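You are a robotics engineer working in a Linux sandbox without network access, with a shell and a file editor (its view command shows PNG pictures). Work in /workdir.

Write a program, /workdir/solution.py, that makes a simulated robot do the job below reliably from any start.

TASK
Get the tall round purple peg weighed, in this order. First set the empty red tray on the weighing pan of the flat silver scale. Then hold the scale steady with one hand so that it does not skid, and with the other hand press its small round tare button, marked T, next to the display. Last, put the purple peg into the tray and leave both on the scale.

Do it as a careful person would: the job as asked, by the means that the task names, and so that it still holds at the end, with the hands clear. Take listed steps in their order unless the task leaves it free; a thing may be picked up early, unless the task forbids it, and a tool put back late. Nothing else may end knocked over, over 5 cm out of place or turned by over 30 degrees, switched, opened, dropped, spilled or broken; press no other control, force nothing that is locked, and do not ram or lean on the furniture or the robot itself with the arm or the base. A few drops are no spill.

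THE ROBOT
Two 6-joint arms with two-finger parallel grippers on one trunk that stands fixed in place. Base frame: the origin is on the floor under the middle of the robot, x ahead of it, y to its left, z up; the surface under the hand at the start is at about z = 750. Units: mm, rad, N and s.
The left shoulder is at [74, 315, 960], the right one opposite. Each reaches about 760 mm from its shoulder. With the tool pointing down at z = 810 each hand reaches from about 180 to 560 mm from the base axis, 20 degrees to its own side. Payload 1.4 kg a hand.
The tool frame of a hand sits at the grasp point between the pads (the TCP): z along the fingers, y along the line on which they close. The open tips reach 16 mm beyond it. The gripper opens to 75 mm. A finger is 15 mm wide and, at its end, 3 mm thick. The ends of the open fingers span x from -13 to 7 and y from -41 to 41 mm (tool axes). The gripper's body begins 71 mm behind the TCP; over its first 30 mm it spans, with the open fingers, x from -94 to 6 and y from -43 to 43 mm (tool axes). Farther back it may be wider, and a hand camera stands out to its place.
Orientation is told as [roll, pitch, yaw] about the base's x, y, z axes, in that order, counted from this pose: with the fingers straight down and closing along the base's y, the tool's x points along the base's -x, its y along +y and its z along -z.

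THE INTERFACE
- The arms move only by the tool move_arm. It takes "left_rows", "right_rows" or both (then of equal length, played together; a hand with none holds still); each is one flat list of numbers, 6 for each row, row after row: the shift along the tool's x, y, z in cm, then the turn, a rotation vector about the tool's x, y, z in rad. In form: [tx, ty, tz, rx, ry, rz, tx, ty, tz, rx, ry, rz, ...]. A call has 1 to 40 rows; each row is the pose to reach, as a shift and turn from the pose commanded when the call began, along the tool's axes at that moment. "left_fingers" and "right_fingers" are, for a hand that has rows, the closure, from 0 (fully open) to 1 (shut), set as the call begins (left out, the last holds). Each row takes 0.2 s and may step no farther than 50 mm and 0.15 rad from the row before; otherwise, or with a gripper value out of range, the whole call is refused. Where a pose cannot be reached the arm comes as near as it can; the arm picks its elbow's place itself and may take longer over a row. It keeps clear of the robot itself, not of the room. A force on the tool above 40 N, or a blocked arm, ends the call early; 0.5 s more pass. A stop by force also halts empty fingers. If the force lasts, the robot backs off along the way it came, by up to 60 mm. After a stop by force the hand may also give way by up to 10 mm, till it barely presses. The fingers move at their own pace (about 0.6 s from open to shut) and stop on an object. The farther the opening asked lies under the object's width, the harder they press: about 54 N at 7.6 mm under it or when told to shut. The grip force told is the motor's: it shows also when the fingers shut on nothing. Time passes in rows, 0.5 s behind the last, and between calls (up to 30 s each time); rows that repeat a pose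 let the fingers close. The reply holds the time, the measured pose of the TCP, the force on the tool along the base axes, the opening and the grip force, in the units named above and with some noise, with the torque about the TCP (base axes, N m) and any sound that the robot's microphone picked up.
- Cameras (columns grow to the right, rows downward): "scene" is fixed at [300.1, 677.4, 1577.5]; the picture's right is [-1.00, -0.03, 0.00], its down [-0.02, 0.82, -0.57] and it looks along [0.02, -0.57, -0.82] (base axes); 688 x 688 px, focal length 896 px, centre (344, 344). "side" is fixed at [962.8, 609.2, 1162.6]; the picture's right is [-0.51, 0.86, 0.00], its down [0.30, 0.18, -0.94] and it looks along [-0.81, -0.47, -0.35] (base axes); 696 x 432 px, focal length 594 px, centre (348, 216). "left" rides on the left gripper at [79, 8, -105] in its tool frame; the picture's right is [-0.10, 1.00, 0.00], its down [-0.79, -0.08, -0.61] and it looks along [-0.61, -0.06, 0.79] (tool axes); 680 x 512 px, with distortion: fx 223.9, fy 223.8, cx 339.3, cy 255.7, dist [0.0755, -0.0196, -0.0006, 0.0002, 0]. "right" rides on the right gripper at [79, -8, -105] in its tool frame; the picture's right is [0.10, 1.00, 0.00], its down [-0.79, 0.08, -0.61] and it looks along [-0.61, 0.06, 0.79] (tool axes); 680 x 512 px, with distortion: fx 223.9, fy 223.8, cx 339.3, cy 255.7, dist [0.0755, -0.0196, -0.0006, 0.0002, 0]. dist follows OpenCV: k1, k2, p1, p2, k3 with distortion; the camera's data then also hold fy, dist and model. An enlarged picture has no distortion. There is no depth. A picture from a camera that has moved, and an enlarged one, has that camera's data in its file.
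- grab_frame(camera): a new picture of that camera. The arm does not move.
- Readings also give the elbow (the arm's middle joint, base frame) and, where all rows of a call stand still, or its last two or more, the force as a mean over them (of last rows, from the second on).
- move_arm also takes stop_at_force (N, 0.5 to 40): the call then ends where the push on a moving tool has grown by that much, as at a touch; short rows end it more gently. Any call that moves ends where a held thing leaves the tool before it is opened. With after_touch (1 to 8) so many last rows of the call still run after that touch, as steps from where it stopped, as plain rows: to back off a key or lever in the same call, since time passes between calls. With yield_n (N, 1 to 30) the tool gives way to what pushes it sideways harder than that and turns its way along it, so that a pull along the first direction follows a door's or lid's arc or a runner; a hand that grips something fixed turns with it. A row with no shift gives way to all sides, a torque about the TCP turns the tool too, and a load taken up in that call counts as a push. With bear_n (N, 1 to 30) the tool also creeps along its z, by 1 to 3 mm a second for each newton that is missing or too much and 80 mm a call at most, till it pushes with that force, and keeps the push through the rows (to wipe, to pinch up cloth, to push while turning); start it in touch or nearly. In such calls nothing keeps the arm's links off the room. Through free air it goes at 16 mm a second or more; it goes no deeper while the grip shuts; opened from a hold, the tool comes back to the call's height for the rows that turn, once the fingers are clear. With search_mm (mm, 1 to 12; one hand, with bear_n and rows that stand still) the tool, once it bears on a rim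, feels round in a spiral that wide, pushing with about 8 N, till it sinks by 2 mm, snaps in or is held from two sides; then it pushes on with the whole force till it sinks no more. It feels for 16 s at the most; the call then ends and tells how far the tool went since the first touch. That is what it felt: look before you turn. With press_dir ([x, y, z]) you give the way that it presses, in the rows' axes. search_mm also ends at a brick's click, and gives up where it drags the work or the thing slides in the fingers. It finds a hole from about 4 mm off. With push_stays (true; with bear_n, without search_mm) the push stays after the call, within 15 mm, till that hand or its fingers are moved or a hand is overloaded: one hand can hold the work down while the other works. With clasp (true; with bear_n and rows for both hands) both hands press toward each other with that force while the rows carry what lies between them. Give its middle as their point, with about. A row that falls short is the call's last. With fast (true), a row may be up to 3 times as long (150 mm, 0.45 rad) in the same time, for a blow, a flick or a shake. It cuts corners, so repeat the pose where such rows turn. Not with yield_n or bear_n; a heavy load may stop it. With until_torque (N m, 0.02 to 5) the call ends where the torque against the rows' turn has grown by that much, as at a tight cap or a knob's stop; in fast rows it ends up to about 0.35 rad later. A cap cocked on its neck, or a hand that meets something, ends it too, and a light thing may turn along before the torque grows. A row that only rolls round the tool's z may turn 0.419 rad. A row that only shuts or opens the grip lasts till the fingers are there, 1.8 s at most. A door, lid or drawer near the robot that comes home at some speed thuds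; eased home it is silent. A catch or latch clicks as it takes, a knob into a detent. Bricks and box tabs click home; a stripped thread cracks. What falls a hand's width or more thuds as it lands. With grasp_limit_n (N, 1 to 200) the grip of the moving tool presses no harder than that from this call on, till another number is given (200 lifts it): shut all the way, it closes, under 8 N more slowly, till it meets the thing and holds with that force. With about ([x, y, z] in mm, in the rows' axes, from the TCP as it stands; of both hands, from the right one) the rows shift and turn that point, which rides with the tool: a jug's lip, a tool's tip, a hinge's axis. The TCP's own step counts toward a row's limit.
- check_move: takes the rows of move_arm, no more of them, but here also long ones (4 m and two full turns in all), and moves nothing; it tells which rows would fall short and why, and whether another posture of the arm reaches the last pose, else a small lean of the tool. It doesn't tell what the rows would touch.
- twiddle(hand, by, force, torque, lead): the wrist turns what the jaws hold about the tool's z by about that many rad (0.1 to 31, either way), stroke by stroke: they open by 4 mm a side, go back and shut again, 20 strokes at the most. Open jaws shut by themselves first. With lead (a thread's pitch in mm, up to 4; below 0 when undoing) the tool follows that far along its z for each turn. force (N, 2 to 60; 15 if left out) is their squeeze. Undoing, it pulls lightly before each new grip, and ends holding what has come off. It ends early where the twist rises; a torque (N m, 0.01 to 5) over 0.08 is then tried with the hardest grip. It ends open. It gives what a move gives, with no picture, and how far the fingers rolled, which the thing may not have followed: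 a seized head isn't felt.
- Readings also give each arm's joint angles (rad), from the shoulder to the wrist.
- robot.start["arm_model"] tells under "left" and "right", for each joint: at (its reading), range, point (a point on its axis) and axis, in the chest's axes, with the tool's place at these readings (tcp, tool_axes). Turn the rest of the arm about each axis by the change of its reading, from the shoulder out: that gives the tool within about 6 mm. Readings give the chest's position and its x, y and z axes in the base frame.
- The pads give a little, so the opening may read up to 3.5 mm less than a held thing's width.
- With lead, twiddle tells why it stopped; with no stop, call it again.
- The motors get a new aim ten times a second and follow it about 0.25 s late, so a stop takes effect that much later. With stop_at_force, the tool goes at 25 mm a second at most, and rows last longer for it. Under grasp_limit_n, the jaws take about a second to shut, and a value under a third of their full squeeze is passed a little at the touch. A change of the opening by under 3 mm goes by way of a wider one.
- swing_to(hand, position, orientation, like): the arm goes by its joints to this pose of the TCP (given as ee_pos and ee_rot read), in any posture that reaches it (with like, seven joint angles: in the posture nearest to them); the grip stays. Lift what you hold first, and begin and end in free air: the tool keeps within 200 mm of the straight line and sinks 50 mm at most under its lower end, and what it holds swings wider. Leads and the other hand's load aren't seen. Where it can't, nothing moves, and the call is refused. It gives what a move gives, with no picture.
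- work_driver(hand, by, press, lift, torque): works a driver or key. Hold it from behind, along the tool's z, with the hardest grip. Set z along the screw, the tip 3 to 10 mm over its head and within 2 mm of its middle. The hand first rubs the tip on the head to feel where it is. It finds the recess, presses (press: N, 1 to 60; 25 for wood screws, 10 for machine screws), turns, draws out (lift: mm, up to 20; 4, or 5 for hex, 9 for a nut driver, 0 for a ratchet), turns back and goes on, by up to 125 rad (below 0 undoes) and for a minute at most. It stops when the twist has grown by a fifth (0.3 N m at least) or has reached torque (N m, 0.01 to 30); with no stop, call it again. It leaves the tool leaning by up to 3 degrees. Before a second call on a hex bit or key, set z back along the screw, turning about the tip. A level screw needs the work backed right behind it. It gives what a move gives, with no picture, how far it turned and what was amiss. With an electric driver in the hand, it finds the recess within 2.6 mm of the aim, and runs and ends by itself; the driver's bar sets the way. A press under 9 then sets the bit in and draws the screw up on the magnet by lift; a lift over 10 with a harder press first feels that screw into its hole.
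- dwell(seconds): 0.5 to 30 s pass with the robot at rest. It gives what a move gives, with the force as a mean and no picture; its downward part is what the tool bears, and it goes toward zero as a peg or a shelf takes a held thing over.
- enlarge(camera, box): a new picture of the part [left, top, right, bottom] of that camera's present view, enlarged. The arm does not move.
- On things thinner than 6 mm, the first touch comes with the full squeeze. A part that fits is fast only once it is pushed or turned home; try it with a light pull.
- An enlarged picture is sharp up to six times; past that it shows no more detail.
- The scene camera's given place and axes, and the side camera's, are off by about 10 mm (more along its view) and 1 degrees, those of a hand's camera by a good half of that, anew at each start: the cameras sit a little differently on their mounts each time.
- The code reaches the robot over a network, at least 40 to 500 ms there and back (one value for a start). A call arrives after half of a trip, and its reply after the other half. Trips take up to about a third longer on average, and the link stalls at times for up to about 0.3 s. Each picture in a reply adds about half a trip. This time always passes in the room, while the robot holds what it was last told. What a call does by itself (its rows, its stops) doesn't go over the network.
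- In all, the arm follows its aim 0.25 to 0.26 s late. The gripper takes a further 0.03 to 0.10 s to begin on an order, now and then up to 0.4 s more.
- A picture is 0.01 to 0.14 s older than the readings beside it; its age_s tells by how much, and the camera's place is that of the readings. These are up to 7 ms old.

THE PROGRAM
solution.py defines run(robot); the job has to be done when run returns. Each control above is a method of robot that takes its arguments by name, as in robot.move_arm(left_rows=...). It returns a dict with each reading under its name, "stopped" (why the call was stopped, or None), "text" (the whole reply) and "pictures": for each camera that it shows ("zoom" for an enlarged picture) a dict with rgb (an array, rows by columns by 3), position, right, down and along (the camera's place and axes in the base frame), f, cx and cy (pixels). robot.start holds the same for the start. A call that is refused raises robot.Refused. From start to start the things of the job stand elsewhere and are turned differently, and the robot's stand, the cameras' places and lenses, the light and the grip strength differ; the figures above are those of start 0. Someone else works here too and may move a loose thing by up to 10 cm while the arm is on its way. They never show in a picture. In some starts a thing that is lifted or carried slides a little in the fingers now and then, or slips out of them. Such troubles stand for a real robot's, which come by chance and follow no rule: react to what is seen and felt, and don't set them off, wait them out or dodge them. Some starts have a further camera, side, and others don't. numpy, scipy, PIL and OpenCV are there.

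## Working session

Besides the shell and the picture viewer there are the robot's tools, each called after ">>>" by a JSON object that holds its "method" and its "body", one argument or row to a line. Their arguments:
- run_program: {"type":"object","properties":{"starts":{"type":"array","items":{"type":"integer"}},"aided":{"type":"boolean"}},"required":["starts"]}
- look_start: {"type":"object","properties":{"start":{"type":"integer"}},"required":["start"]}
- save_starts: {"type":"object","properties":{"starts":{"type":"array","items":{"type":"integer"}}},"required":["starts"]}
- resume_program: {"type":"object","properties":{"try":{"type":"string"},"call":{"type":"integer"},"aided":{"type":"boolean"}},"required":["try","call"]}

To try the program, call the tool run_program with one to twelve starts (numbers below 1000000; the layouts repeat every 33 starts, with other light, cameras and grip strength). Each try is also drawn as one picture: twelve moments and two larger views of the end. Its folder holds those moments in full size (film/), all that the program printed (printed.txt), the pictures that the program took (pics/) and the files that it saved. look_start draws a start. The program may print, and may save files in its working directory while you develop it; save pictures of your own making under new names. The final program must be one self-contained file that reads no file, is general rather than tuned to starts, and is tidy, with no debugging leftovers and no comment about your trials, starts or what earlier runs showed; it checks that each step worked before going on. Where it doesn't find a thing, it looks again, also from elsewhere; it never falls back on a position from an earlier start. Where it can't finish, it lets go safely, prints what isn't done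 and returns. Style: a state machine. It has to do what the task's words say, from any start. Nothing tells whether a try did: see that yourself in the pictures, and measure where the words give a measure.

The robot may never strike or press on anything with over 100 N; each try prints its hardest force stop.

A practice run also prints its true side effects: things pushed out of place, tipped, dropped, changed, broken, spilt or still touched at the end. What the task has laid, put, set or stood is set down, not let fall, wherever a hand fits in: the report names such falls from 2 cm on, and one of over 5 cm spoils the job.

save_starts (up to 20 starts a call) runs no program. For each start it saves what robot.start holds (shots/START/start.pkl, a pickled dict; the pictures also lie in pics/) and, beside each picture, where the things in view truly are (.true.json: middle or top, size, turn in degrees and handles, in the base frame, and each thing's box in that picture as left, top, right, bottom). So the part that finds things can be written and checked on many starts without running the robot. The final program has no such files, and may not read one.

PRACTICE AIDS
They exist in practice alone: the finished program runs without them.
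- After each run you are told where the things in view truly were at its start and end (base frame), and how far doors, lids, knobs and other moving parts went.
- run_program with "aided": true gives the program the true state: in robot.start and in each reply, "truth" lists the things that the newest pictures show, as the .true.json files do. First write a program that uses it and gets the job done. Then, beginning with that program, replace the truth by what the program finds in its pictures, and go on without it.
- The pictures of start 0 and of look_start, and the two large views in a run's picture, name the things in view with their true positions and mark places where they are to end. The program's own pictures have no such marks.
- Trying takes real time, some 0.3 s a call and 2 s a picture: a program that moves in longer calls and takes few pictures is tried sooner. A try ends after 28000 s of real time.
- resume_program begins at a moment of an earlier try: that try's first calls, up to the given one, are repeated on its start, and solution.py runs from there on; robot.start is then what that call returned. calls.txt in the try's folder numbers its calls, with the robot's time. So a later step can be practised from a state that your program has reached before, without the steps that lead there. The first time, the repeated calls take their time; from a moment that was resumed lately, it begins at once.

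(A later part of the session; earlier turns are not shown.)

```bash
cd /workdir; cat src/e_plan.py src/f_sight.py
```

```text
# ---------------------------------------------------------------------------- planning

GRIP_HEIGHT = {"tray": 23.0, "standing": 50.0, "lying": 19.0}       # of the TCP over the floor
TRAY_OPENING, PEG_OPENING = 42.0, 64.0
CARRY_LIFT = 28.0                       # of a tray over the pan
PEG_LIFT = TRAY_SIZE[2] + 14            # of the peg over the tray's floor
HOLD_AT = (-60.0, -86.0)                # bare housing beside the display, opposite the button
HOVER = 7.0

Box = namedtuple("Box", "pose size")
FIXTURES = [Box(shift(500, 0, TABLE_Z - 50), (1200, 2000, 50)),     # the table
            Box(shift(0, 0, TABLE_Z), (2 * STAND_FRONT + 10, 1000, STAND_TOP + 8 - TABLE_Z)),
            Box(shift(60, 300, 850), (90, 90, 150)), Box(shift(60, -300, 850), (90, 90, 150))]
UNREACHABLE = 100.0


def hand_balls(tool, opening):
    """The fingers (without their tips), body and camera of a hand as balls: x, y, z, radius."""
    fingers = [(x, side * (opening / 2 + y), z, radius) for side in (1, -1) for x, y, z, radius in
               ((0, 2, -4, 7), (-18, 2, -4, 4), (-3, 5, -25, 11), (-30, 4, -20, 7),
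                (-8, 13, -48, 15), (-45, 10, -45, 13))]
    body = [(x, y, z, 20) for x in (-74, -44, -14) for y in (-32, 0, 32) for z in (-78, -105)]
    balls = np.array(fingers + body + [(-44, 0, -160, 52), (35, 0, -118, 15), (92, 0, -118, 27)])
    return np.c_[apply(tool, balls[:, :3]), balls[:, 3]]


def clearance(balls, boxes):
    gaps = []
    for box in boxes:
        local = np.abs(apply(inv(box.pose), balls[:, :3]) - [0, 0, box.size[2] / 2])
        gaps.append(norm(np.maximum(local - np.divide(box.size, 2), 0), axis=1) - balls[:, 3])
    return np.min(gaps)


def strain(hand, tool, opening, boxes):
    """How awkward a pose is: zero with room for the joints and the hand, and unlike failed ones."""
    margin = hand.margin(tool)
    if margin < JOINT_MARGIN:
        return UNREACHABLE
    gap = clearance(hand_balls(tool, opening), FIXTURES + boxes)
    if gap < 1:
        return UNREACHABLE
    likeness = sum(np.exp(-((aim - tool)[:3] ** 2).sum(axis=0) @ [5, 5, 5, 1e-4]) for aim in hand.failed_aims)
    return 3 * max(0.3 - margin, 0) + max(15 - gap, 0) / 7 + 1.5 * likeness


def blindness(hand, tool, point):
    """How nearly the robot's stand hides a point from the hand's camera as it comes in."""
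    eyes = apply(tool, hand.mount[:3, 3] - [[0, 0, 0], [0, 0, 80]])
    slope = (np.maximum(STAND_FRONT - eyes[:, 0], 0) / np.maximum(eyes[:, 2] - STAND_TOP, 1)).max()
    room = point[0] - STAND_FRONT - slope * (STAND_TOP - point[2])
    return UNREACHABLE if room < 0 else max(35 - room, 0) / 10


def cheapest(options, what):
    """The best of these (cost, choice) pairs."""
    cost, choice = min(options, key=lambda option: option[0], default=(UNREACHABLE, None))
    if cost >= UNREACHABLE:
        raise Setback(f"there is no way to {what}")
    return choice


def tray_spots(hand, load, scale, boxes):
    """(cost, pose in the scale's frame) for the ways to set the held tray on the pan."""
    for half, skew, (x, y) in product((0, np.pi), (0, -0.12, 0.12), ((0, 0), (-7, -4), (7, -4))):
        spot = shift(PAN_AT[0] + x, PAN_AT[1] + y, SCALE_SIZE[2]) @ turn(z=half + skew)
        tool = scale @ spot @ inv(load)
        hides_display = (inv(scale) @ tool)[1, 3] > PAN_AT[1] + 30
        cost = 8 * abs(skew) + abs(x) / 7 + 2.5 * hides_display
        if hand.margin(shift(z=CARRY_LIFT) @ tool) >= JOINT_MARGIN:
            yield (cost + strain(hand, tool, TRAY_OPENING / 2, boxes)
                   + min(blindness(hand, tool, button_of(scale)), 3)), spot


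def tray_grips(hand, tray, boxes):
    """(cost, tool pose in the tray's frame) for the ways to take the tray by a wall."""
    for wall, way, pitch in product(range(4), (0, np.pi), (-0.3, -0.15, 0, 0.15, 0.3, 0.45, 0.6)):
        depth = TRAY_SIZE[1 - wall % 2] / 2 - TRAY_WALL
        grip = (turn(z=wall * np.pi / 2) @ shift(0, -depth, GRIP_HEIGHT["tray"]) @ turn(x=TRAY_DRAFT)
                @ tool_at((0, 0, 0), way, 0, pitch))
        tool = tray @ grip
        if hand.margin(shift(z=SCALE_SIZE[2] + CARRY_LIFT) @ tool) >= JOINT_MARGIN:
            beyond = max(norm(tool[:2, 3]) - norm(tray[:2, 3]), 0)      # other things stand there
            yield (1.5 * (wall % 2) + beyond / 40 + 2 * (pitch - 0.1) ** 2
                   + strain(hand, tool, TRAY_OPENING, boxes) + blindness(hand, tool, tray[:3, 3])), grip


def peg_grips(hand, peg, boxes):
    """(cost, tool pose in the peg's frame) for the ways to take the peg across its axis."""
    if is_standing(peg):
        place, yaws = peg[:3, 3] + [0, 0, GRIP_HEIGHT["standing"]], np.arange(24) * np.pi / 12
    else:
        place = peg_middle(peg) + [0, 0, GRIP_HEIGHT["lying"] - PEG_RADIUS]
        yaws = np.arctan2(peg[1, 2], peg[0, 2]) + np.array([0, np.pi])
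    for yaw, pitch in product(yaws, np.arange(-4, 5) * 0.15):
        tool = tool_at(place, yaw, 0, pitch)
        if hand.margin(shift(z=SCALE_SIZE[2] + PEG_LIFT) @ tool) >= JOINT_MARGIN:
            twist = abs(wrap(yaw - hand.arm.heading(tool)))
            yield (0.2 * twist + 2 * (pitch - 0.1) ** 2 + strain(hand, tool, PEG_OPENING, boxes)
                   + blindness(hand, tool, place - [0, 0, 25])), inv(peg) @ tool


def peg_spots(hand, tool, load, tray, boxes):
    """(cost, pose in the tray's frame) for the ways to set down the peg that this tool holds."""
    rest = resting_peg(tool @ load, 0, 0, 0)
    for x, yaw in product((0, -25, 25), np.arange(-8, 8) * np.pi / 8):
        goal = shift(*apply(tray, [x, 0, TRAY_WALL])) @ turn(z=yaw) @ rest
        there = goal @ inv(load)
        if hand.margin(shift(z=PEG_LIFT) @ there) >= JOINT_MARGIN:
            yield (abs(x) / 25 + 0.2 * abs(yaw) + strain(hand, there, PEG_OPENING, boxes)
                   + blindness(hand, there, tray[:3, 3] - [50, 0, 0])), inv(tray) @ goal


def table_spots(hand, near, boxes):
    """(cost, pose) for the free places on the table at which the hand can put its load."""
    held, kind = hand.tool @ hand.load, hand.holds
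    rest = turn(z=yaw_of(held)) if kind is TRAY else resting_peg(held, 0, 0, 0)
    for x, y, yaw in product(range(260, 541, 40), range(-280, 401, 40), (0, -0.6, 0.6)):
        spot = shift(x, y, TABLE_Z) @ turn(z=yaw) @ rest
        tool, rim = spot @ inv(hand.load), apply(spot, kind.corners)
        if (hand.margin(shift(z=60) @ tool) >= JOINT_MARGIN
                and clearance(np.c_[rim, np.zeros(len(rim))], boxes) > 35):
            yield norm(spot[:2, 3] - near) / 100 + abs(yaw) + strain(hand, tool, 60, boxes), spot


def fingertip_poses(hand, scale, point, boxes):
    """(cost, tool pose in the scale's frame) for the ways to put the shut fingers on a point."""
    for twist, roll, pitch in product((0, -0.35, 0.35, -0.7, 0.7, -1.1, 1.1),
                                      (0, 0.15, 0.3, 0.45, 0.6), np.arange(-4, 5) * 0.15):
        aim = tool_at(point, np.pi / 2 + twist, -hand.outward * roll, pitch) @ shift(z=-TIP_Z)
        if hand.margin(shift(z=HOVER) @ scale @ aim @ shift(z=-30)) >= JOINT_MARGIN:
            yield (0.6 * abs(twist) + 4 * (roll - 0.2) ** 2 + 3 * pitch ** 2
                   + strain(hand, scale @ aim, 0, boxes)
                   + blindness(hand, scale @ aim, button_of(scale))), aim


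def two_hand_poses(holder, presser, scale, boxes):
    """(cost, (hold, press)) for pairs of poses at which the two hands keep apart."""
    lists = []
    for hand, point in ((holder, (*HOLD_AT, SCALE_SIZE[2])), (presser, (*BUTTON_AT, BUTTON_TOP))):
        best = sorted(fingertip_poses(hand, scale, point, boxes), key=lambda option: option[0])[:60]
        lists.append([(cost, aim, hand_balls(aim, 0)) for cost, aim in best])
    for (cost, hold, first), (other_cost, press, second) in product(*lists):
        gap = (norm(first[:, None, :3] - second[:, :3], axis=2) - first[:, 3:] - second[:, 3]).min()
        if gap > 25:
            yield cost + other_cost + max(60 - gap, 0) / 20, (hold, press)

# ---------------------------------------------------------------------------- what is where

NEAR = 340.0                            # from this distance a hand's camera measures exactly


def middle_of(kind, pose):
    return apply(pose, [0, 0, kind.size[2] / 2])


def lies_within(pose, size, point, inset=0.0):
    return (np.abs(apply(inv(pose), point)[..., :2]) < np.divide(size[:2], 2) - inset).all(axis=-1)


class Sight:
    """The cameras, and the poses of the things as last seen."""

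    def __init__(self, link, hands):
        self.link, self.hands = link, {hand.side: hand for hand in hands}
        self.cameras = list(self.hands) + [c for c in link.robot.start["pictures"] if c not in self.hands]
        self.poses = {}

    def __getitem__(self, kind):
        return self.poses[kind.name]

    def __setitem__(self, kind, pose):
        self.poses[kind.name] = pose

    def loose(self):
        return [kind for kind in (SCALE, TRAY, PEG)
                if all(hand.holds is not kind for hand in self.hands.values())]

    def boxes(self, but=None):
        return [Box(self[kind], kind.size) for kind in self.loose() if kind is not but]

    def view(self, camera, box=None):
        view = (self.hands[camera].view(box) if camera in self.hands
                else View(self.link.picture(camera, box)))
        view.source = camera
        hide_stand(view)
        for hand in self.hands.values():
            hide_hand(view, hand.tool, hand.opening)
        return view

    def enlarged(self, view, kind, pose):
        """A new view of just that thing."""
        pixels, size = view.project(apply(pose, kind.corners)), view.hidden.shape[::-1]
        middle = (pixels.min(axis=0) + pixels.max(axis=0)) / 2
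        half = np.maximum(np.ptp(pixels, axis=0) * 0.6 + 20, np.divide(size, 10))
        corner = np.clip(middle - half, 0, np.subtract(size, 80))
        return self.view(view.source, [*corner, *np.clip(middle + half, corner + 80, size)])

    def floor_under(self, kind, pose):
        middle = middle_of(kind, pose)
        floor = TABLE_Z
        if kind is not SCALE and lies_within(self[SCALE], SCALE_SIZE, middle):
            floor += SCALE_SIZE[2]
        if kind is PEG and lies_within(self[TRAY], TRAY_SIZE, middle):
            floor += TRAY_WALL
        return floor

    def may_lean(self, tray):
        """Whether the tray may rest partly on the scale and partly on the table."""
        touches = lies_within(self[SCALE], SCALE_SIZE, apply(tray, TRAY_CORNERS)).any()
        return touches and lean_of(tray) > 0.07 and not lies_within(self[SCALE], SCALE_SIZE, tray[:3, 3], 20)

    def note(self, view, kind, pose, learn=False):
        """Keep a pose, brought to rest on its floor.  A near one may correct the hand."""
        eye, middle, floor = view.camera[:3, 3], middle_of(kind, pose), self.floor_under(kind, pose)
        near = view.source in self.hands and norm(middle - eye) < NEAR
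        if near and kind is TRAY and self.may_lean(pose):
            self[kind] = pose
        elif near and kind is PEG:
            self[kind] = resting_peg(pose, *middle[:2], floor)
            self[kind][2, 3] += np.clip(middle[2] - peg_middle(self[kind])[2], -12, 12)
        elif near and learn:
            hand = self.hands[view.source]
            self[kind] = hand.learn(pose, floor)
            view.camera, view.pivot = hand.tool @ hand.mount, hand.tool[:3, 3]
        else:
            height = PEG_RADIUS if kind is PEG and not is_standing(pose) else kind.size[2] / 2
            x, y, _ = view.on_plane(view.project(middle), floor + height)[0]
            self[kind] = (resting_peg(pose, x, y, floor) if kind is PEG
                          else shift(x, y, floor) @ turn(z=yaw_of(pose)))

    def search(self, kinds):
        """Look for these things with every camera; return those that none shows."""
        views, missing = [self.view(camera) for camera in self.cameras], []
        for kind in kinds:
            matches = [(view, recognise(view, kind)) for view in views]
            matches = [(view, match) for view, match in matches if match]
            matches.sort(key=lambda m: -m[1].quality - 0.3 * m[0].pixels_per_mm(m[1].pose[:3, 3]))
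            for view, match in matches if not missing else []:
                view = self.enlarged(view, kind, match.pose)
                match = best_match(view, kind, [match.pose])
                if match:
                    self.note(view, kind, match.pose)
                    break
            else:
                missing.append(kind)
        return missing

    def measure_load(self, view, hand):
        """See how the load sits in the fingers; it may have slid or swivelled there."""
        guesses = (hand.tool @ turn(y=angle) @ shift(z=slide) @ hand.load
                   for slide in (0, 15) for angle in (0, -0.25, 0.25, -0.5, 0.5))
        match = best_match(view, hand.holds, guesses, tilt=0.1)
        if match:
            hand.load = inv(hand.tool) @ match.pose
        return match is not None

    def measure(self, view, kind, levelled=False):
        """Update a pose from a hand's view.  Unless that is levelled already, the thing does it."""
        spread = {"height": 3, "tilt": 0.02} if levelled else {}
        match = recognise(view, kind, self[kind], **spread)
        if match:
            before = self[kind]
            riders = [k for k in self.loose() if kind is SCALE and self.is_on_scale(k)]
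            self.note(view, kind, match.pose, learn=not levelled)
            for rider in riders:
                self[rider] = self[kind] @ inv(before) @ self[rider]
        return match is not None

    def look(self, hand, kinds):
        """Measure these things anew with a hand's camera, and the peg if it shows close by."""
        view = self.view(hand.side)
        if hand.holds:
            self.measure_load(view, hand)
        for kind in kinds:
            if not self.measure(view, kind, levelled=kind is not kinds[0]):
                raise Setback(f"the {hand.side} hand does not see the {kind.name}")
        if all(kind is not PEG for kind in (*kinds, hand.holds)):
            match = recognise(view, PEG, self[PEG])
            if match and match.quality >= SURE and norm(match.pose[:3, 3] - view.camera[:3, 3]) < NEAR:
                self.note(view, PEG, match.pose)

    def track(self, hand, kind):
        before = self[kind]
        self.look(hand, [kind])
        axis = 2 if kind is PEG else 0
        if (norm(middle_of(kind, self[kind]) - middle_of(kind, before)) > 40
                or before[:3, axis] @ self[kind][:3, axis] < np.cos(0.25)):
            raise Moved(f"the {kind.name} is somewhere else")

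    def digits(self, hand):
        """How many digits the scale shows to this hand or else to another camera, or None."""
        for camera in sorted(self.cameras, key=lambda c: c != hand.side):
            view = self.view(camera)
            match = recognise(view, SCALE, self[SCALE])
            if match and view.pixels_per_mm(match.pose[:3, 3]) < 1.5:
                view = self.enlarged(view, SCALE, match.pose)
                match = best_match(view, SCALE, [match.pose])
            count = count_digits(view, match.pose) if match else None
            if count:
                return count
        return None

    def is_on_scale(self, kind):
        return kind is not SCALE and lies_within(self[SCALE], SCALE_SIZE, middle_of(kind, self[kind]), 10)

    def tray_is_on_pan(self):
        tray = inv(self[SCALE]) @ self[TRAY]
        return norm(tray[:2, 3] - PAN_AT) < 18 and abs(wrap(yaw_of(tray), np.pi)) < 0.25

    def peg_is_in_tray(self):
        return lies_within(self[TRAY], TRAY_SIZE, peg_middle(self[PEG]), PEG_RADIUS / 2)
```

```bash
cd /workdir; cat src/g_job.py src/z_dev.py; cat dev/build.sh dev/replay.py dev/pics.py dev/sub.py
```

```text
# ---------------------------------------------------------------------------- the job

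# Places of a hand as x, y (toward its own side), z and pitch.  It rests at the first.
LOOKOUTS = [(300, 330, 950, 0.15), (380, 130, 980, 0.25), (450, 300, 960, 0.45), (230, 200, 990, 0.0)]
HOLD_FORCE, PRESS_FORCES, TOUCH_FORCE, GUARD_FORCE = 9, (5, 8, 12, 16), 2, 18
GRIP_WIDTHS = {"tray": (0.7, 9.0), "peg": (22.0, 32.0)}
MAX_VISITS, MAX_PLACINGS = 12, 4         # to a state; with one grip


class Job:
    """The state machine.  Each state does a step, checks it and returns the next state."""

    def __init__(self, robot):
        self.link = Link(robot)
        self.left, self.right = self.hands = [Hand(self.link, side) for side in ("left", "right")]
        self.sight = Sight(self.link, self.hands)
        self.active = self.left
        self.lifted_at, self.placings = None, 0
        self.press_pose, self.presses, self.clicked = None, 0, False
        self.tray_set = self.tared = self.peg_set = False

    def run(self):
        state, visits = self.prepare, Counter()
        while state is not None:
            visits[state] += 1
            if visits[state] > MAX_VISITS:
                return self.give_up()
            self.left.aim = self.right.aim = None
            try:
                state = state()
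            except Moved as change:
                print(f"{state.__name__}: {change}")
                state = state if state in (self.grasp_tray, self.set_tray, self.grasp_peg) else self.recover
            except Setback as setback:
                print(f"{state.__name__}: {setback}")
                if self.active.aim is not None:
                    self.active.failed_aims.append(self.active.aim)
                state = self.recover

    # ---- moves that the states share

    def go_to_lookout(self, hand, lookout):
        x, y, z, pitch = lookout
        goal = tool_at((x, hand.outward * y, z), pitch=pitch)
        if norm(goal[:3, 3] - hand.tool[:3, 3]) > 30:
            hand.travel(goal)
        hand.set_opening(FULL_OPENING)

    def park(self, hand):
        self.go_to_lookout(hand, LOOKOUTS[0])

    def work_with(self, hand):
        self.active = hand
        self.park(self.right if hand is self.left else self.left)

    def check_grip(self, hand):
        least, most = GRIP_WIDTHS[hand.holds.name]
        if not least < hand.opening < most:
            name, hand.holds = hand.holds.name, None
            raise Setback(f"the {name} is not in the fingers, which read {hand.opening:.1f} mm")

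    def close_in(self, hand, kind, goal_at, stops):
        """Go to a goal near a thing by stops (distance, tolerance), looking again at each."""
        for distance, tolerance in stops:
            for _ in range(4):
                hand.aim = goal_at(0)
                if clearance(hand_balls(hand.aim, hand.opening), self.sight.boxes(but=kind)) < -3:
                    raise Moved("something has come in the way")
                guard = GUARD_FORCE if distance < 20 else None
                hand.move_to(hand.within_reach(goal_at(distance)), max(tolerance, 5), guard)
                if hand.holds:
                    self.check_grip(hand)
                self.sight.track(hand, kind)
                miss = hand.tool[:3, 3] - goal_at(distance)[:3, 3]
                if norm(miss * [1, 1, 0.7]) < tolerance:
                    break
            if norm(miss) > 2 * tolerance:
                raise Setback(f"the {hand.side} hand stays {norm(miss):.0f} mm off its aim")

    def reach_for(self, hand, kind, aim, opening, stops):
        """Bring the empty hand along its own axis to a pose given in the frame of a thing."""
        def goal_at(distance):
            return self.sight[kind] @ aim @ shift(z=-distance)

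        hand.travel(goal_at(stops[0][0]))
        hand.set_opening(opening)
        self.close_in(hand, kind, goal_at, stops)

    def lift_load(self, hand, height):
        """Raise the load till its lowest point is that far over the scale's top."""
        for _ in range(2):
            lowest = apply(hand.tool @ hand.load, hand.holds.corners)[:, 2].min()
            missing = TABLE_Z + SCALE_SIZE[2] + height - lowest
            if missing < 6:
                return
            hand.move_to(hand.within_reach(shift(z=missing) @ hand.tool), 7)
            self.check_grip(hand)
            if not self.sight.measure_load(self.sight.view(hand.side), hand):
                raise Setback(f"the {hand.holds.name} is not seen in the fingers")

    def take(self, hand, kind, lift):
        hand.set_opening(0)
        hand.holds, hand.load = kind, inv(hand.tool) @ self.sight[kind]
        self.check_grip(hand)
        self.lifted_at, self.placings = shift(z=SCALE_SIZE[2] + lift) @ hand.tool, 0
        self.lift_load(hand, lift)

    def let_go(self, hand, spot):
        """Lower the load the last bit onto its spot, open the fingers and draw back."""
        for force in (TOUCH_FORCE, 2 * TOUCH_FORCE):
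            hand.bear_down(force, 6)
            self.check_grip(hand)
            height = (hand.tool @ hand.load)[2, 3] - spot[2, 3]
            if height < 4:
                break
        if height > 9:
            raise Setback(f"the {hand.holds.name} stops {height:.0f} mm over its place")
        hand.set_opening(hand.opening + 32)
        self.sight[hand.holds], hand.holds = spot, None
        hand.withdraw(60)

    def set_down(self, hand, base, spot, lift):
        """Carry the load to a spot given in the frame of a thing, and leave it there."""
        def goal_at(height):
            return shift(z=height) @ self.sight[base] @ spot @ inv(hand.load)

        self.placings += 1
        self.close_in(hand, base, goal_at, ((lift, 9), (HOVER, 5)))
        self.let_go(hand, self.sight[base] @ spot)

    # ---- states

    def prepare(self):
        for hand in self.hands:
            self.park(hand)
        for hand in self.hands:
            for lookout in LOOKOUTS:
                if not hand.calibrated:
                    self.go_to_lookout(hand, lookout)
                    hand.calibrate()
            self.park(hand)
        return self.survey

    def recover(self):
        """Get the hands clear after a setback."""
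        for hand in (self.right, self.left):
            if hand.holds:
                self.check_grip(hand)
            else:
                if hand.opening > 0.7 and hand.read("grasp_force") > 10:
                    hand.set_opening(min(hand.opening + 25, FULL_OPENING))
                hand.climb()
                hand.set_opening(FULL_OPENING)
        return self.survey if all(hand.calibrated for hand in self.hands) else self.prepare

    def survey(self):
        """Find all three things, from other places if need be, and see what is to do."""
        missing = self.sight.search(self.sight.loose())
        for lookout in LOOKOUTS:
            if missing:
                for hand in self.hands:
                    if not hand.holds:
                        self.go_to_lookout(hand, lookout)
                    elif lookout is LOOKOUTS[1]:
                        hand.move_to(shift(z=self.lifted_at[2, 3] - hand.tool[2, 3]) @ hand.tool, 10)
                        hand.move_to(self.lifted_at, 20)
                missing = self.sight.search(missing)
        if missing:
            raise Setback(f"no camera shows the {missing[0].name}")
        if self.active.holds:
            return self.set_tray if self.active.holds is TRAY else self.set_peg
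        return self.inspect if self.sight.is_on_scale(TRAY) else self.grasp_tray

    def grasp_tray(self):
        self.tray_set = False
        tray, scale, boxes = self.sight[TRAY], self.sight[SCALE], self.sight.boxes(but=TRAY)
        options = []
        for hand in self.hands:
            for cost, grip in tray_grips(hand, tray, boxes):
                onward = min((c for c, _ in tray_spots(hand, inv(grip), scale, boxes)), default=20)
                options.append((cost + min(onward, 20) + (hand is self.right), (hand, grip)))
        hand, grip = cheapest(options, "take the tray")
        self.work_with(hand)
        self.reach_for(hand, TRAY, grip, TRAY_OPENING, ((110, 25), (45, 6), (0, 4)))
        self.take(hand, TRAY, CARRY_LIFT)
        return self.set_tray

    def set_tray(self):
        hand = self.active
        self.work_with(hand)
        self.lift_load(hand, CARRY_LIFT)
        options = list(tray_spots(hand, hand.load, self.sight[SCALE], self.sight.boxes()))
        if self.placings >= MAX_PLACINGS or all(cost >= UNREACHABLE for cost, _ in options):
            return self.put_back
        self.set_down(hand, SCALE, cheapest(options, "reach the pan"), CARRY_LIFT)
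        return self.inspect

    def put_back(self):
        """Leave the load on the table near the scale, to take it anew with another grip."""
        hand = self.active
        lift = CARRY_LIFT if hand.holds is TRAY else PEG_LIFT
        spot = cheapest(table_spots(hand, self.sight[SCALE][:2, 3], self.sight.boxes()),
                        f"put the {hand.holds.name} down")
        self.lift_load(hand, lift)
        hand.move_to(shift(z=SCALE_SIZE[2] + lift) @ spot @ inv(hand.load), 8)
        hand.move_to(shift(z=HOVER) @ spot @ inv(hand.load), 5, GUARD_FORCE)
        self.let_go(hand, spot)
        return self.recover

    def inspect(self):
        """Look at the scale from close by, and go on with the first step that is not done."""
        hand, scale = self.active, self.sight[SCALE]
        self.work_with(hand)
        hand.travel(scale @ tool_at((-10 * hand.outward, -25, 150), np.pi / 2))
        hand.set_opening(FULL_OPENING)
        self.sight.look(hand, [SCALE, TRAY, PEG] if self.sight.is_on_scale(PEG) else [SCALE, TRAY])
        self.tray_set = self.sight.tray_is_on_pan()
        if not self.tray_set:
            return self.grasp_tray
        if not self.tared:
            return self.hold_scale
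        self.peg_set = self.sight.peg_is_in_tray()
        return self.finish if self.peg_set else self.grasp_peg

    def hold_scale(self):
        self.work_with(self.left)
        hold, self.press_pose = cheapest(
            two_hand_poses(self.left, self.right, self.sight[SCALE], self.sight.boxes(but=SCALE)),
            "get both hands to the scale")
        self.reach_for(self.left, SCALE, shift(z=HOVER) @ hold, 0, ((80, 25), (30, 8), (0, 5)))
        self.left.bear_down(HOLD_FORCE, 10, push_stays=True)
        if not self.scale_is_held():
            raise Setback("the left hand does not bear on the scale")
        return self.press_tare

    def scale_is_held(self):
        tip = apply(inv(self.sight[SCALE]) @ self.left.tool, [0, 0, TIP_Z])
        return (self.link.readings.get("left_still pressing with") is not None
                and norm(tip - [*HOLD_AT, SCALE_SIZE[2]]) < 30)

    def press_tare(self):
        hand = self.active = self.right
        self.reach_for(hand, SCALE, shift(z=HOVER) @ self.press_pose, 0, ((80, 25), (30, 5), (0, 3)))
        if not self.scale_is_held():
            raise Setback("the scale is no longer held")
        force = PRESS_FORCES[min(self.presses, len(PRESS_FORCES) - 1)]
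        self.presses += 1
        self.clicked = "click" in str(hand.bear_down(force, 9).get("heard"))
        hand.withdraw(45)
        self.link.call("dwell", seconds=1.0)
        self.left.withdraw(45)
        return self.check_tare

    def check_tare(self):
        for _ in range(3):
            digits = self.sight.digits(self.right)
            self.tared = digits == 1 or digits is None and self.clicked
            if self.tared:
                return self.grasp_peg
            self.link.call("dwell", seconds=1.5)
        raise Setback("the scale does not show zero")

    def grasp_peg(self):
        peg, tray, boxes = self.sight[PEG], self.sight[TRAY], self.sight.boxes(but=PEG)
        in_tray = self.sight.boxes(but=PEG)[:1]
        options = []
        for hand in self.hands:
            for cost, grip in sorted(peg_grips(hand, peg, boxes), key=lambda option: option[0])[:40]:
                onward = min((c for c, _ in peg_spots(hand, peg @ grip, inv(grip), tray, in_tray)),
                             default=20)
                options.append((cost + min(onward, 20) + (hand is self.left), (hand, grip)))
        hand, grip = cheapest(options, "take the peg")
        self.work_with(hand)
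        self.reach_for(hand, PEG, grip, PEG_OPENING, ((110, 25), (55, 5), (0, 3.5)))
        self.take(hand, PEG, PEG_LIFT)
        return self.set_peg

    def set_peg(self):
        hand = self.active
        self.work_with(hand)
        self.lift_load(hand, PEG_LIFT)
        options = list(peg_spots(hand, hand.tool, hand.load, self.sight[TRAY], self.sight.boxes(but=TRAY)))
        if self.placings >= MAX_PLACINGS or all(cost >= UNREACHABLE for cost, _ in options):
            return self.put_back
        self.set_down(hand, TRAY, cheapest(options, "reach the tray"), PEG_LIFT)
        return self.inspect

    def finish(self):
        if self.sight.digits(self.active) == 1:
            raise Setback("the scale shows no weight for the peg")
        for hand in self.hands:
            self.park(hand)
        print("Done: the peg stands in the tray on the tared scale.")

    def give_up(self):
        """Set down what is held, clear the hands and tell what is not done."""
        def lower_and_open():
            if self.active.holds:
                self.active.bear_down(TOUCH_FORCE, 30)
                self.active.holds = None

        steps = [self.put_back] if self.active.holds else []
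        for step in steps + [lower_and_open, self.recover]:
            try:
                step()
            except Setback as setback:
                print(f"{step.__name__}: {setback}")
        undone = [name for name, done in (("setting the tray on the pan", self.tray_set),
                                          ("taring the scale", self.tared),
                                          ("putting the peg into the tray", self.peg_set)) if not done]
        print("Not done: " + ", ".join(undone or ["confirming the weight"]) + ".")


def run(robot):
    Job(robot).run()


# ---- development only
import pickle as _pickle, traceback as _tb, time as _time
np.set_printoptions(precision=2, suppress=True, linewidth=200)
class _Rec:
    def __init__(s, robot):
        s.r=robot; s.start=robot.start; s.Refused=robot.Refused; s.log=[('start',{},s.pack(robot.start))]
    def pack(s, rep):
        rep=dict(rep)
        if rep.get('pictures'):
            rep['pictures']={k:{**p,'rgb':cv2.imencode('.png',p['rgb'])[1]} for k,p in rep['pictures'].items()}
        return rep
    def __getattr__(s, name):
        def f(**k):
            try: rep=getattr(s.r,name)(**k)
            except s.r.Refused as e:
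                s.log.append((name,k,str(e))); raise
            s.log.append((name,k,s.pack(rep))); return rep
        return f
def run(robot):
    rec=_Rec(robot)
    try:
        Job(rec).run()
    except Exception:
        print(_tb.format_exc()[-700:])
    print('calls',len(rec.log),'cpu',round(_time.process_time()))
    _pickle.dump(rec.log,open('log.pkl','wb'))
#!/bin/bash
cd /workdir/src
if [ "$1" = final ]; then F="[a-y]_*.py"; else F="[a-z]_*.py"; fi
python3 - $F <<'PY'
import sys
open('/workdir/solution.py','w').write('\n\n\n'.join(open(f).read().strip('\n') for f in sys.argv[1:])+'\n')
PY
python3 -m py_compile /workdir/solution.py && wc -l /workdir/solution.py; rm -rf /workdir/__pycache__
"""replay.py RUN [pics] : runs the run's own solution.py against its recorded log, printing a trace; overlays -> m.png"""
import glob, pickle, sys, types, re
import numpy as np, cv2
np.set_printoptions(precision=2,suppress=True,linewidth=200)
class End(BaseException): pass
def unpack(rep):
    rep=dict(rep)
    if rep.get('pictures'): rep['pictures']={k:{**p,'rgb':cv2.imdecode(p['rgb'],1)} for k,p in rep['pictures'].items()}
    return rep
class Fake:
    class Refused(Exception): pass
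    def __init__(s,log,v): s.log=log; s.i=0; s.start=unpack(log[0][2]); s.v=v; s.pic=None
    def __getattr__(s,name):
        def f(**k):
            s.i+=1
            if s.i>=len(s.log): raise End('log ended')
            n,kk,rep=s.log[s.i]
            if n!=name: raise End(f'diverged at {s.i}: {name} vs {n}')
            if isinstance(rep,str): print(s.i,'REFUSED',rep); raise s.Refused(rep)
            rep=unpack(rep)
            if rep.get('pictures'): s.pic=list(rep['pictures'].values())[0]
            if s.v and name in('move_arm','dwell'):
                h='left' if 'left_rows' in kk else 'right'
                rows=np.array(kk.get(h+'_rows',[0]*6)).reshape(-1,6)
                ex={a:(round(b,2) if isinstance(b,float) else b) for a,b in kk.items() if 'rows' not in a and a!='press_dir'}
                tx=[l for l in rep['text'].split('\n') if 'out of reach' in l or 'short' in l or 'heard' in l or 'clear of' in l]
                print(f"{s.i:3d} {rep['time']:.0f}s {h[0]} n{len(rows)} d{np.round(rows[-1,:3]*10).astype(int)} {ex or ''} -> {np.round(rep[h+'_ee_pos']).astype(int)} F{np.round(rep[h+'_force']).astype(int)} w{rep[h+'_grip_width']}",rep['stopped'] or '',*tx)
            return rep
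        return f
def base(view,pic):
    rgb=pic['rgb']
    if pic.get('dist') is not None:
        lens=np.array([[view.focal[0],0,view.centre[0]],[0,view.focal[1],view.centre[1]],[0,0,1]]); rgb=cv2.undistort(rgb,lens,np.asarray(pic['dist'],float))
    im=rgb[...,::-1].copy(); im[view.hidden>0]=im[view.hidden>0]//2+np.array([60,0,0],'u1'); return im
def draw(im,view,kind,pose,col=(0,255,0)):
    for edges in ({r[-1][0] for r in kind.recipes} if hasattr(kind,'recipes') else getattr(kind,'models',None) or [kind.edges]):
      for e in edges(view,pose):
        for u in view.project(e.points@pose[:3,:3].T+pose[:3,3]):
            if np.abs(u).max()<5000: cv2.circle(im,(int((u[0]+.5)*8-4),int((u[1]+.5)*8-4)),8,col,-1,cv2.LINE_AA,3)
    return im
def sheet(L,name='/workdir/dev/m.png',n=4,size=(476,358)):
    L=[cv2.resize(x,size,interpolation=cv2.INTER_AREA) for x in L]
    while len(L)%n: L.append(L[0]*0)
    cv2.imwrite(name,np.vstack([np.hstack(L[i:i+n]) for i in range(0,len(L),n)]))
def folder(run): return sorted(glob.glob(f'/workdir/runs/{run}') or glob.glob(f'/workdir/runs/{run}*'))[0]
def replay(run,v=True,show=None):
    d=folder(run); log=pickle.load(open(d+'/log.pkl','rb')); R=Fake(log,v); ims={}; cases=[]
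    G={'__name__':'sol'}; exec(compile(open(d+'/solution.py').read(),'sol','exec'),G); S=types.SimpleNamespace(**G)
    np.set_printoptions(precision=2,suppress=True,linewidth=200)
    bm=G['best_match']; cd=G['count_digits']; vw=S.Sight.view; inv=np.linalg.inv
    def view(self,c,box=None):
        x=vw(self,c,box); x.n=R.i
        if show and R.i in show: ims[R.i]=base(x,R.pic); cv2.putText(ims[R.i],f'{R.i} {c}',(5,25),0,0.8,(0,255,255),2)
        return x
    def best(view,kind,g,*a,**k):
        first=[]
        def gen():
            for x in g: first.append(x.copy()); yield x
        m=bm(view,kind,gen(),*a,**k)
        if m and view.n in ims: draw(ims[view.n],view,kind,m.pose)
        t=''; k2=k.get('tilt')==0.1
        if m and k2:
            h=J.sight.hands[view.source]; l=inv(h.tool)@m.pose; t=f' LOAD {l[:3,3].round(1)}'
        cases.append(dict(run=d,n=view.n,source=view.source,kind=kind.name,guesses=first,kw=k,camera=view.camera.copy(),pivot=None if view.pivot is None else view.pivot.copy(),hidden=np.packbits(view.hidden),q=m.quality if m else 0,pose=m.pose if m else None,state=state[0],load=k2))
        if v and (m or k2): print(f'      pic{view.n} {view.source} {kind.name}',f'q{m.quality:.2f} {m.pose[:3,3].round().astype(int)} yaw{np.degrees(S.yaw_of(m.pose)):.0f} lean{S.lean_of(m.pose):.2f}{t}' if m else 'none')
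        return m
    def count(view,p):
        c=cd(view,p)
        if v: print(f'      pic{view.n} digits',c)
        return c
    G['best_match'],G['count_digits'],S.Sight.view=best,count,view
    if not v: G['print']=lambda *a:None
    J=S.Job(R); state=['']
    for n in 'prepare recover survey grasp_tray set_tray put_back inspect hold_scale press_tare check_tare grasp_peg set_peg finish give_up'.split():
        def w(f,n):
            def g():
                state[0]=n
                if v: print('==',n,'tilt',[np.degrees(S.rotvec(h.tilt)[:2]).round(1).tolist()+[round(float(h.rise),1)] for h in J.hands])
                return f()
            g.__name__=n; return g
        setattr(J,n,w(getattr(J,n),n))
    try: J.run()
    except End as e: print('END',e)
    if show: sheet([ims[i] for i in show if i in ims])
    pickle.dump(cases,open(d+'/cases.pkl','wb'))
    return J,cases,log
if __name__=='__main__':
    show=eval(sys.argv[2]) if len(sys.argv)>2 else None
    replay(sys.argv[1],True,show)
"""pics.py run:idx ... raw recorded pictures"""
from replay import *
L=[]; logs={}
for a in sys.argv[1:]:
    r,ids=a.split(':'); log=logs.setdefault(r,pickle.load(open(folder(r)+'/log.pkl','rb')))
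    for i in ids.split(','):
        p=list(unpack(log[int(i)][2])['pictures'].values())[0]; im=p['rgb'][...,::-1].copy(); cv2.putText(im,f'{r}:{i}',(5,25),0,0.8,(0,255,255),2); L.append(im)
sheet(L,n=min(3,len(L)),size=(600,452))
def sub(f,*pairs):
    f='/workdir/src/'+f; s=open(f).read()
    for a,b in zip(pairs[::2],pairs[1::2]):
        assert a in s,(f,a)
        s=s.replace(a,b)
    open(f,'w').write(s)
```

```bash
cd /workdir/dev; ls ../runs | tail -12; python3 replay.py 013_start29 > /tmp/o.txt; wc -l /tmp/o.txt; cut -c1-150 /tmp/o.txt | head -150
```

```text
012_start22
012_start28
013_start20
013_start23
013_start24
013_start25
013_start26
013_start27
013_start29
013_start30
013_start31
013_start32
235 /tmp/o.txt
== prepare tilt [[0.0, 0.0, 0.0], [0.0, 0.0, 0.0]]
  1 2s l n6 d[ -27 -118   15]  -> [300 331 951] F[3 2 1] w75.0 
  2 4s r n6 d[  61 -116   18]  -> [ 300 -331  950] F[3 0 0] w75.0 
== survey tilt [[0.0, 0.0, 0.0], [0.0, 0.0, 0.0]]
      pic5 left scale q0.84 [533 -50 746] yaw-77 lean0.03
      pic6 right scale q0.93 [557 -75 733] yaw-77 lean0.05
      pic7 scene scale q0.99 [560 -51 748] yaw-75 lean0.02
      pic8 side scale q0.99 [553 -75 753] yaw-74 lean0.01
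      pic9 scene scale q0.99 [557 -53 745] yaw-75 lean0.01
      pic5 left tray q0.91 [554 158 730] yaw10 lean0.08
      pic6 right tray q0.99 [560 178 725] yaw9 lean0.05
      pic7 scene tray q1.00 [540 182 743] yaw11 lean0.01
      pic8 side tray q1.00 [534 166 752] yaw13 lean0.02
      pic10 scene tray q1.00 [539 182 742] yaw11 lean0.02
      pic6 right peg q1.00 [ 256 -290  742] yaw-1 lean0.04
      pic7 scene peg q1.00 [ 257 -280  740] yaw7 lean0.01
      pic8 side peg q1.00 [ 256 -299  744] yaw-3 lean0.01
      pic11 right peg q1.00 [ 255 -291  748] yaw1 lean0.03
== grasp_tray tilt [[0.0, 0.0, 0.0], [0.0, 0.0, 0.0]]
 12 14s l n12 d[-184 -215  101]  -> [496 115 882] F[-6  5 -1] w75.0 
 13 15s l n2 d[13 -1 18]  -> [496 115 863] F[ 1 -1  2] w75.0 
 14 17s l n3 d[0 0 0] {'left_fingers': 0.44} -> [496 116 863] F[-1  1  2] w42.0 
      pic15 left tray q0.98 [543 171 753] yaw10 lean0.02
 16 19s l n4 d[ -3 -14  58]  -> [529 116 814] F[-5  3  1] w42.0 
      pic17 left tray q1.00 [484 216 749] yaw9 lean0.01
grasp_tray: the tray is somewhere else
== grasp_tray tilt [[-1.3, -0.4, -1.2], [0.0, 0.0, 0.0]]
 18 21s l n4 d[-45  11 -68]  -> [529 117 885] F[ 0  0 -2] w42.0 
 19 23s l n5 d[ 82  48 -45]  -> [430 147 885] F[ 4 -1  0] w42.0 
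 20 25s l n3 d[17  1 25]  -> [432 151 864] F[-3  2  1] w42.0 
 21 26s l n2 d[ -8  -5 -11]  -> [430 149 866] F[ 5 -3 -2] w42.0 
      pic22 left tray q0.98 [482 211 750] yaw9 lean0.01
 23 29s l n4 d[ 4 -5 72]  -> [467 155 813] F[-4  2  1] w42.0 
      pic24 left tray q0.97 [484 214 749] yaw9 lean0.01
 25 32s l n3 d[ 1  1 47] {'stop_at_force': 18} -> [492 164 775] F[-4  1  1] w42.0 
      pic26 left tray q0.96 [484 214 750] yaw9 lean0.00
 27 34s l n3 d[0 0 0] {'left_fingers': 1.0} -> [493 164 776] F[-3  1  3] w2.2 
 28 36s l n3 d[0 0 0] {'left_fingers': 1.0} -> [493 164 776] F[-2  2  4] w2.2 
 29 37s l n4 d[-31   8 -44]  -> [492 165 819] F[ 0  0 -2] w2.0 
      pic30 left tray q0.89 [482 211 793] yaw10 lean0.02 LOAD [18.9 44.  24. ]
== set_tray tilt [[-1.6, -0.7, -1.0], [0.0, 0.0, 0.0]]
 31 43s l n19 d[ -13 -228  -21]  -> [531 -59 822] F[-8  7 -1] w2.0 
      pic32 left tray q0.91 [578 -44 797] yaw-75 lean0.01 LOAD [19. 44. 24.]
      pic32 left scale q0.97 [556 -70 757] yaw-76 lean0.03
      pic32 left peg q0.73 [ 250 -298  743] yaw-3 lean0.06
 33 45s l n3 d[-23  -7  -3]  -> [523 -76 818] F[ 5 -3 -1] w2.0 
 34 46s l n3 d[ -6  13 -10]  -> [530 -77 831] F[ 0 -1 -2] w2.0 
      pic35 left tray q0.91 [577 -63 801] yaw-76 lean0.01 LOAD [19.  43.9 23.9]
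      pic35 left scale q0.98 [558 -70 749] yaw-75 lean0.01
      pic35 left peg q0.92 [ 253 -301  744] yaw5 lean0.02
 36 50s l n4 d[ 23 -20  33] {'stop_at_force': 18} -> [525 -80 810] F[0 1 1] w2.0 
 37 51s l n2 d[5 9 0] {'stop_at_force': 18} -> [529 -76 804] F[-5  4  0] w2.0 
      pic38 left tray q0.86 [577 -62 773] yaw-75 lean0.00 LOAD [18.8 44.1 24.2]
      pic38 left scale q0.92 [557 -69 749] yaw-76 lean0.01
      pic38 left peg q0.83 [ 253 -302  746] yaw-0 lean0.02
 39 54s l n6 d[0 0 0] {'bear_n': 2} -> [534 -78 798] F[1 0 3] w2.0 
 40 56s l n3 d[0 0 0] {'left_fingers': 0.55} -> [534 -78 792] F[-5  4  1] w34.1 
 41 58s l n4 d[ -5   1 -66]  -> [516 -46 835] F[ 4 -4  0] w34.1 
== inspect tilt [[-1.2, 1.1, -5.0], [0.0, 0.0, 0.0]]
 42 59s l n4 d[-38  10 -45]  -> [516 -48 888] F[ 2  1 -2] w34.1 
 43 64s l n21 d[-14  14   8]  -> [532 -64 912] F[1 0 0] w34.1 
 44 66s l n3 d[0 0 0] {'left_fingers': 0.0} -> [533 -63 911] F[-4  3 -1] w75.0 
      pic45 left scale q0.95 [554 -67 745] yaw-76 lean0.02
      pic45 left tray q1.00 [579 -55 770] yaw-76 lean0.02
== hold_scale tilt [[-0.2, 1.2, -0.5], [0.0, 0.0, 0.0]]
 46 69s l n6 d[ 69  85 -24]  -> [445   1 863] F[-2  0 -1] w75.0 
 47 71s l n3 d[0 0 0] {'left_fingers': 1.0} -> [446   1 866] F[ 4 -3  0] w0.0 
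 48 72s l n2 d[-6  0  6]  -> [452  -1 868] F[-5  2  0] w0.0 
      pic49 left scale q0.92 [550 -65 755] yaw-75 lean0.05
 50 74s l n3 d[16 -5 50]  -> [446 -24 825] F[ 1 -1  2] w0.0 
      pic51 left scale q0.91 [547 -71 750] yaw-76 lean0.01
 52 77s l n3 d[-1 -3 26] {'stop_at_force': 18} -> [448 -31 799] F[-4  3  2] w0.0 
      pic53 left scale q0.95 [551 -76 746] yaw-76 lean0.03
 54 79s l n2 d[-6  2  6] {'stop_at_force': 18} -> [453 -32 793] F[-4  2  1] w0.0 
      pic55 left scale q0.95 [553 -72 750] yaw-76 lean0.01
 56 82s l n10 d[0 0 0] {'bear_n': 9, 'push_stays': True} -> [454 -32 784] F[-4  3  8] w0.0 
== press_tare tilt [[-2.0, 1.3, -1.5], [0.0, 0.0, 0.0]]
 57 85s r n11 d[-173  163  113]  -> [ 488 -169  872] F[-7 -1 -1] w75.0 
 58 87s r n3 d[0 0 0] {'right_fingers': 1.0} -> [ 488 -169  871] F[-7 -1 -1] w0.0 
 59 88s r n2 d[-2 -8 -7]  -> [ 490 -173  863] F[ 9  2 -1] w0.0 
      pic60 right scale q0.88 [553 -73 758] yaw-77 lean0.05
 61 90s r n3 d[ 7  9 41]  -> [ 479 -156  830] F[ 6  1 -1] w0.0 
      pic62 right scale q0.88 [547 -69 743] yaw-76 lean0.06
 63 92s r n2 d[-3 -1 10]  -> [ 486 -154  833] F[-6 -2  1] w0.0 
 64 93s r n2 d[ 2 -1  6]  -> [ 484 -153  824] F[ 2 -1  1] w0.0 
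      pic65 right scale q0.92 [551 -67 751] yaw-76 lean0.01
 66 96s r n3 d[ 2  3 31] {'stop_at_force': 18} -> [ 480 -146  795] F[2 0 1] w0.0 
      pic67 right scale q0.88 [551 -66 746] yaw-77 lean0.03
 68 98s r n2 d[-6 -2 -5] {'stop_at_force': 18} -> [ 483 -146  798] F[-7 -2  1] w0.0 
      pic69 right scale q0.87 [553 -69 750] yaw-77 lean0.00
 70 101s r n9 d[0 0 0] {'bear_n': 5} -> [ 485 -146  784] F[2 0 4] w0.0  heard: click
 71 103s r n3 d[ -2   1 -54]  -> [ 484 -158  812] F[-2  0 -2] w0.0 
 72 104s r n1 d[0 0 0] {'seconds': 1.0} -> [ 484 -159  813] F[ 1  0 -2] w0.0 
 73 106s l n3 d[  1   1 -52]  -> [446 -18 787] F[ 5 -4 -2] w0.0 
 74 107s l n3 d[ -9 -17 -40]  -> [455 -17 829] F[ 0  0 -2] w0.0 
== check_tare tilt [[-2.0, 1.3, -1.5], [1.8, -1.7, -3.7]]
      pic75 right scale q0.95 [553 -69 752] yaw-76 lean0.01
      pic76 right scale q0.93 [554 -67 750] yaw-76 lean0.01
      pic76 digits 1
== grasp_peg tilt [[-2.0, 1.3, -1.5], [1.8, -1.7, -3.7]]
 77 110s l n4 d[  1 -20 -54]  -> [453 -18 890] F[ 0  1 -2] w0.0 
 78 114s l n15 d[  68  340 -175]  -> [296 328 952] F[2 0 1] w0.0 
 79 116s l n3 d[0 0 0] {'left_fingers': 0.0} -> [295 329 952] F[2 0 0] w75.0 
 80 118s r n4 d[  4  22 -62]  -> [ 482 -157  881] F[-5 -1 -3] w0.0 
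 81 121s r n12 d[272 -69 -35]  -> [ 240 -290  913] F[2 2 1] w0.0 
 82 123s r n3 d[0 0 0] {'right_fingers': 0.15} -> [ 240 -291  913] F[1 1 0] w64.0 
 83 124s r n2 d[-2  3  4]  -> [ 238 -289  908] F[-3  0 -1] w64.0 
      pic84 right peg q1.00 [ 262 -289  739] yaw3 lean0.02
 85 126s r n4 d[-7  1 65]  -> [ 256 -290  849] F[0 1 3] w64.0 
      pic86 right peg q1.00 [ 261 -289  741] yaw2 lean0.02
 87 130s r n3 d[ 2  3 54] {'stop_at_force': 18} -> [ 261 -288  794] F[-3  0  1] w64.0 
      pic88 right peg q1.00 [ 260 -289  743] yaw2 lean0.02
 89 132s r n3 d[0 0 0] {'right_fingers': 1.0} -> [ 260 -288  793] F[ 1 -1  2] w26.4 
 90 134s r n3 d[0 0 0] {'right_fingers': 1.0} -> [ 260 -288  793] F[0 0 3] w26.4 
 91 136s r n5 d[-13  -1 -73]  -> [ 260 -287  862] F[ 0  0 -3] w26.4 
      pic92 right peg q1.00 [ 260 -287  811] yaw5 lean0.02 LOAD [ 7.1 -0.1 46.1]
== set_peg tilt [[-2.0, 1.3, -1.5], [1.8, -1.7, -3.7]]
== put_back tilt [[-2.0, 1.3, -1.5], [1.8, -1.7, -3.7]]
 93 140s r n16 d[-275   42   44]  -> [ 540 -241  859] F[-8 -2 -1] w26.4 
 94 144s r n5 d[10  3 54] {'stop_at_force': 18} -> [ 540 -240  806] F[ 0 -1  2] w26.4 
 95 146s r n6 d[0 0 0] {'bear_n': 2} -> [ 540 -240  793] F[-2 -1  2] w26.4 
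 96 147s r n3 d[0 0 0] {'right_fingers': 0.22} -> [ 539 -241  791] F[-2  0  2] w58.3 
 97 149s r n4 d[ -4  -2 -73]  -> [ 529 -242  848] F[ 0  0 -1] w58.3 
== recover tilt [[-2.0, 1.3, -1.5], [1.8, -1.7, -3.7]]
 98 150s r n3 d[ -3   1 -30]  -> [ 528 -241  884] F[-5 -1 -1] w58.3 
 99 152s r n3 d[0 0 0] {'right_fingers': 0.0} -> [ 528 -241  884] F[-1 -1 -1] w75.0 
== survey tilt [[-2.0, 1.3, -1.5], [1.8, -1.7, -3.7]]
      pic101 right scale q0.95 [558 -63 746] yaw-76 lean0.03
      pic102 scene scale q0.98 [560 -51 748] yaw-75 lean0.02
      pic103 side scale q0.99 [553 -74 753] yaw-75 lean0.01
      pic104 right scale q0.92 [559 -63 747] yaw-76 lean0.03
      pic100 left tray q1.00 [574 -79 755] yaw104 lean0.01
      pic101 right tray q0.99 [584 -53 765] yaw104 lean0.02
      pic102 scene tray q1.00 [575 -49 758] yaw106 lean0.02
      pic103 side tray q0.98 [573 -61 768] yaw107 lean0.01
      pic105 right tray q0.97 [586 -51 764] yaw105 lean0.02
      pic100 left peg q1.00 [ 532 -271  738] yaw-5 lean0.02
      pic101 right peg q1.00 [ 543 -240  740] yaw1 lean0.02
      pic102 scene peg q1.00 [ 536 -237  738] yaw-7 lean0.00
      pic103 side peg q1.00 [ 536 -248  745] yaw-1 lean0.01
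      pic106 right peg q1.00 [ 541 -240  744] yaw-1 lean0.02
== inspect tilt [[-2.0, 1.3, -1.5], [1.8, -1.7, -3.7]]
107 160s r n7 d[-13 159 -22]  -> [538 -81 909] F[1 1 1] w75.0 
      pic108 right scale q0.96 [554 -61 744] yaw-77 lean0.03
      pic108 right tray q1.00 [581 -57 769] yaw104 lean0.01
      pic108 right peg q1.00 [ 539 -244  749] yaw0 lean0.01
== grasp_peg tilt [[-2.0, 1.3, -1.5], [-0.1, -2.0, 2.2]]
109 163s r n8 d[  53 -160  -20]  -> [ 521 -247  904] F[8 2 1] w75.0 
110 165s r n3 d[0 0 0] {'right_fingers': 0.15} -> [ 519 -247  904] F[-5 -1 -2] w64.0 
111 166s r n2 d[-2  7 -1]  -> [ 522 -244  906] F[-5 -1 -2] w64.0 
```

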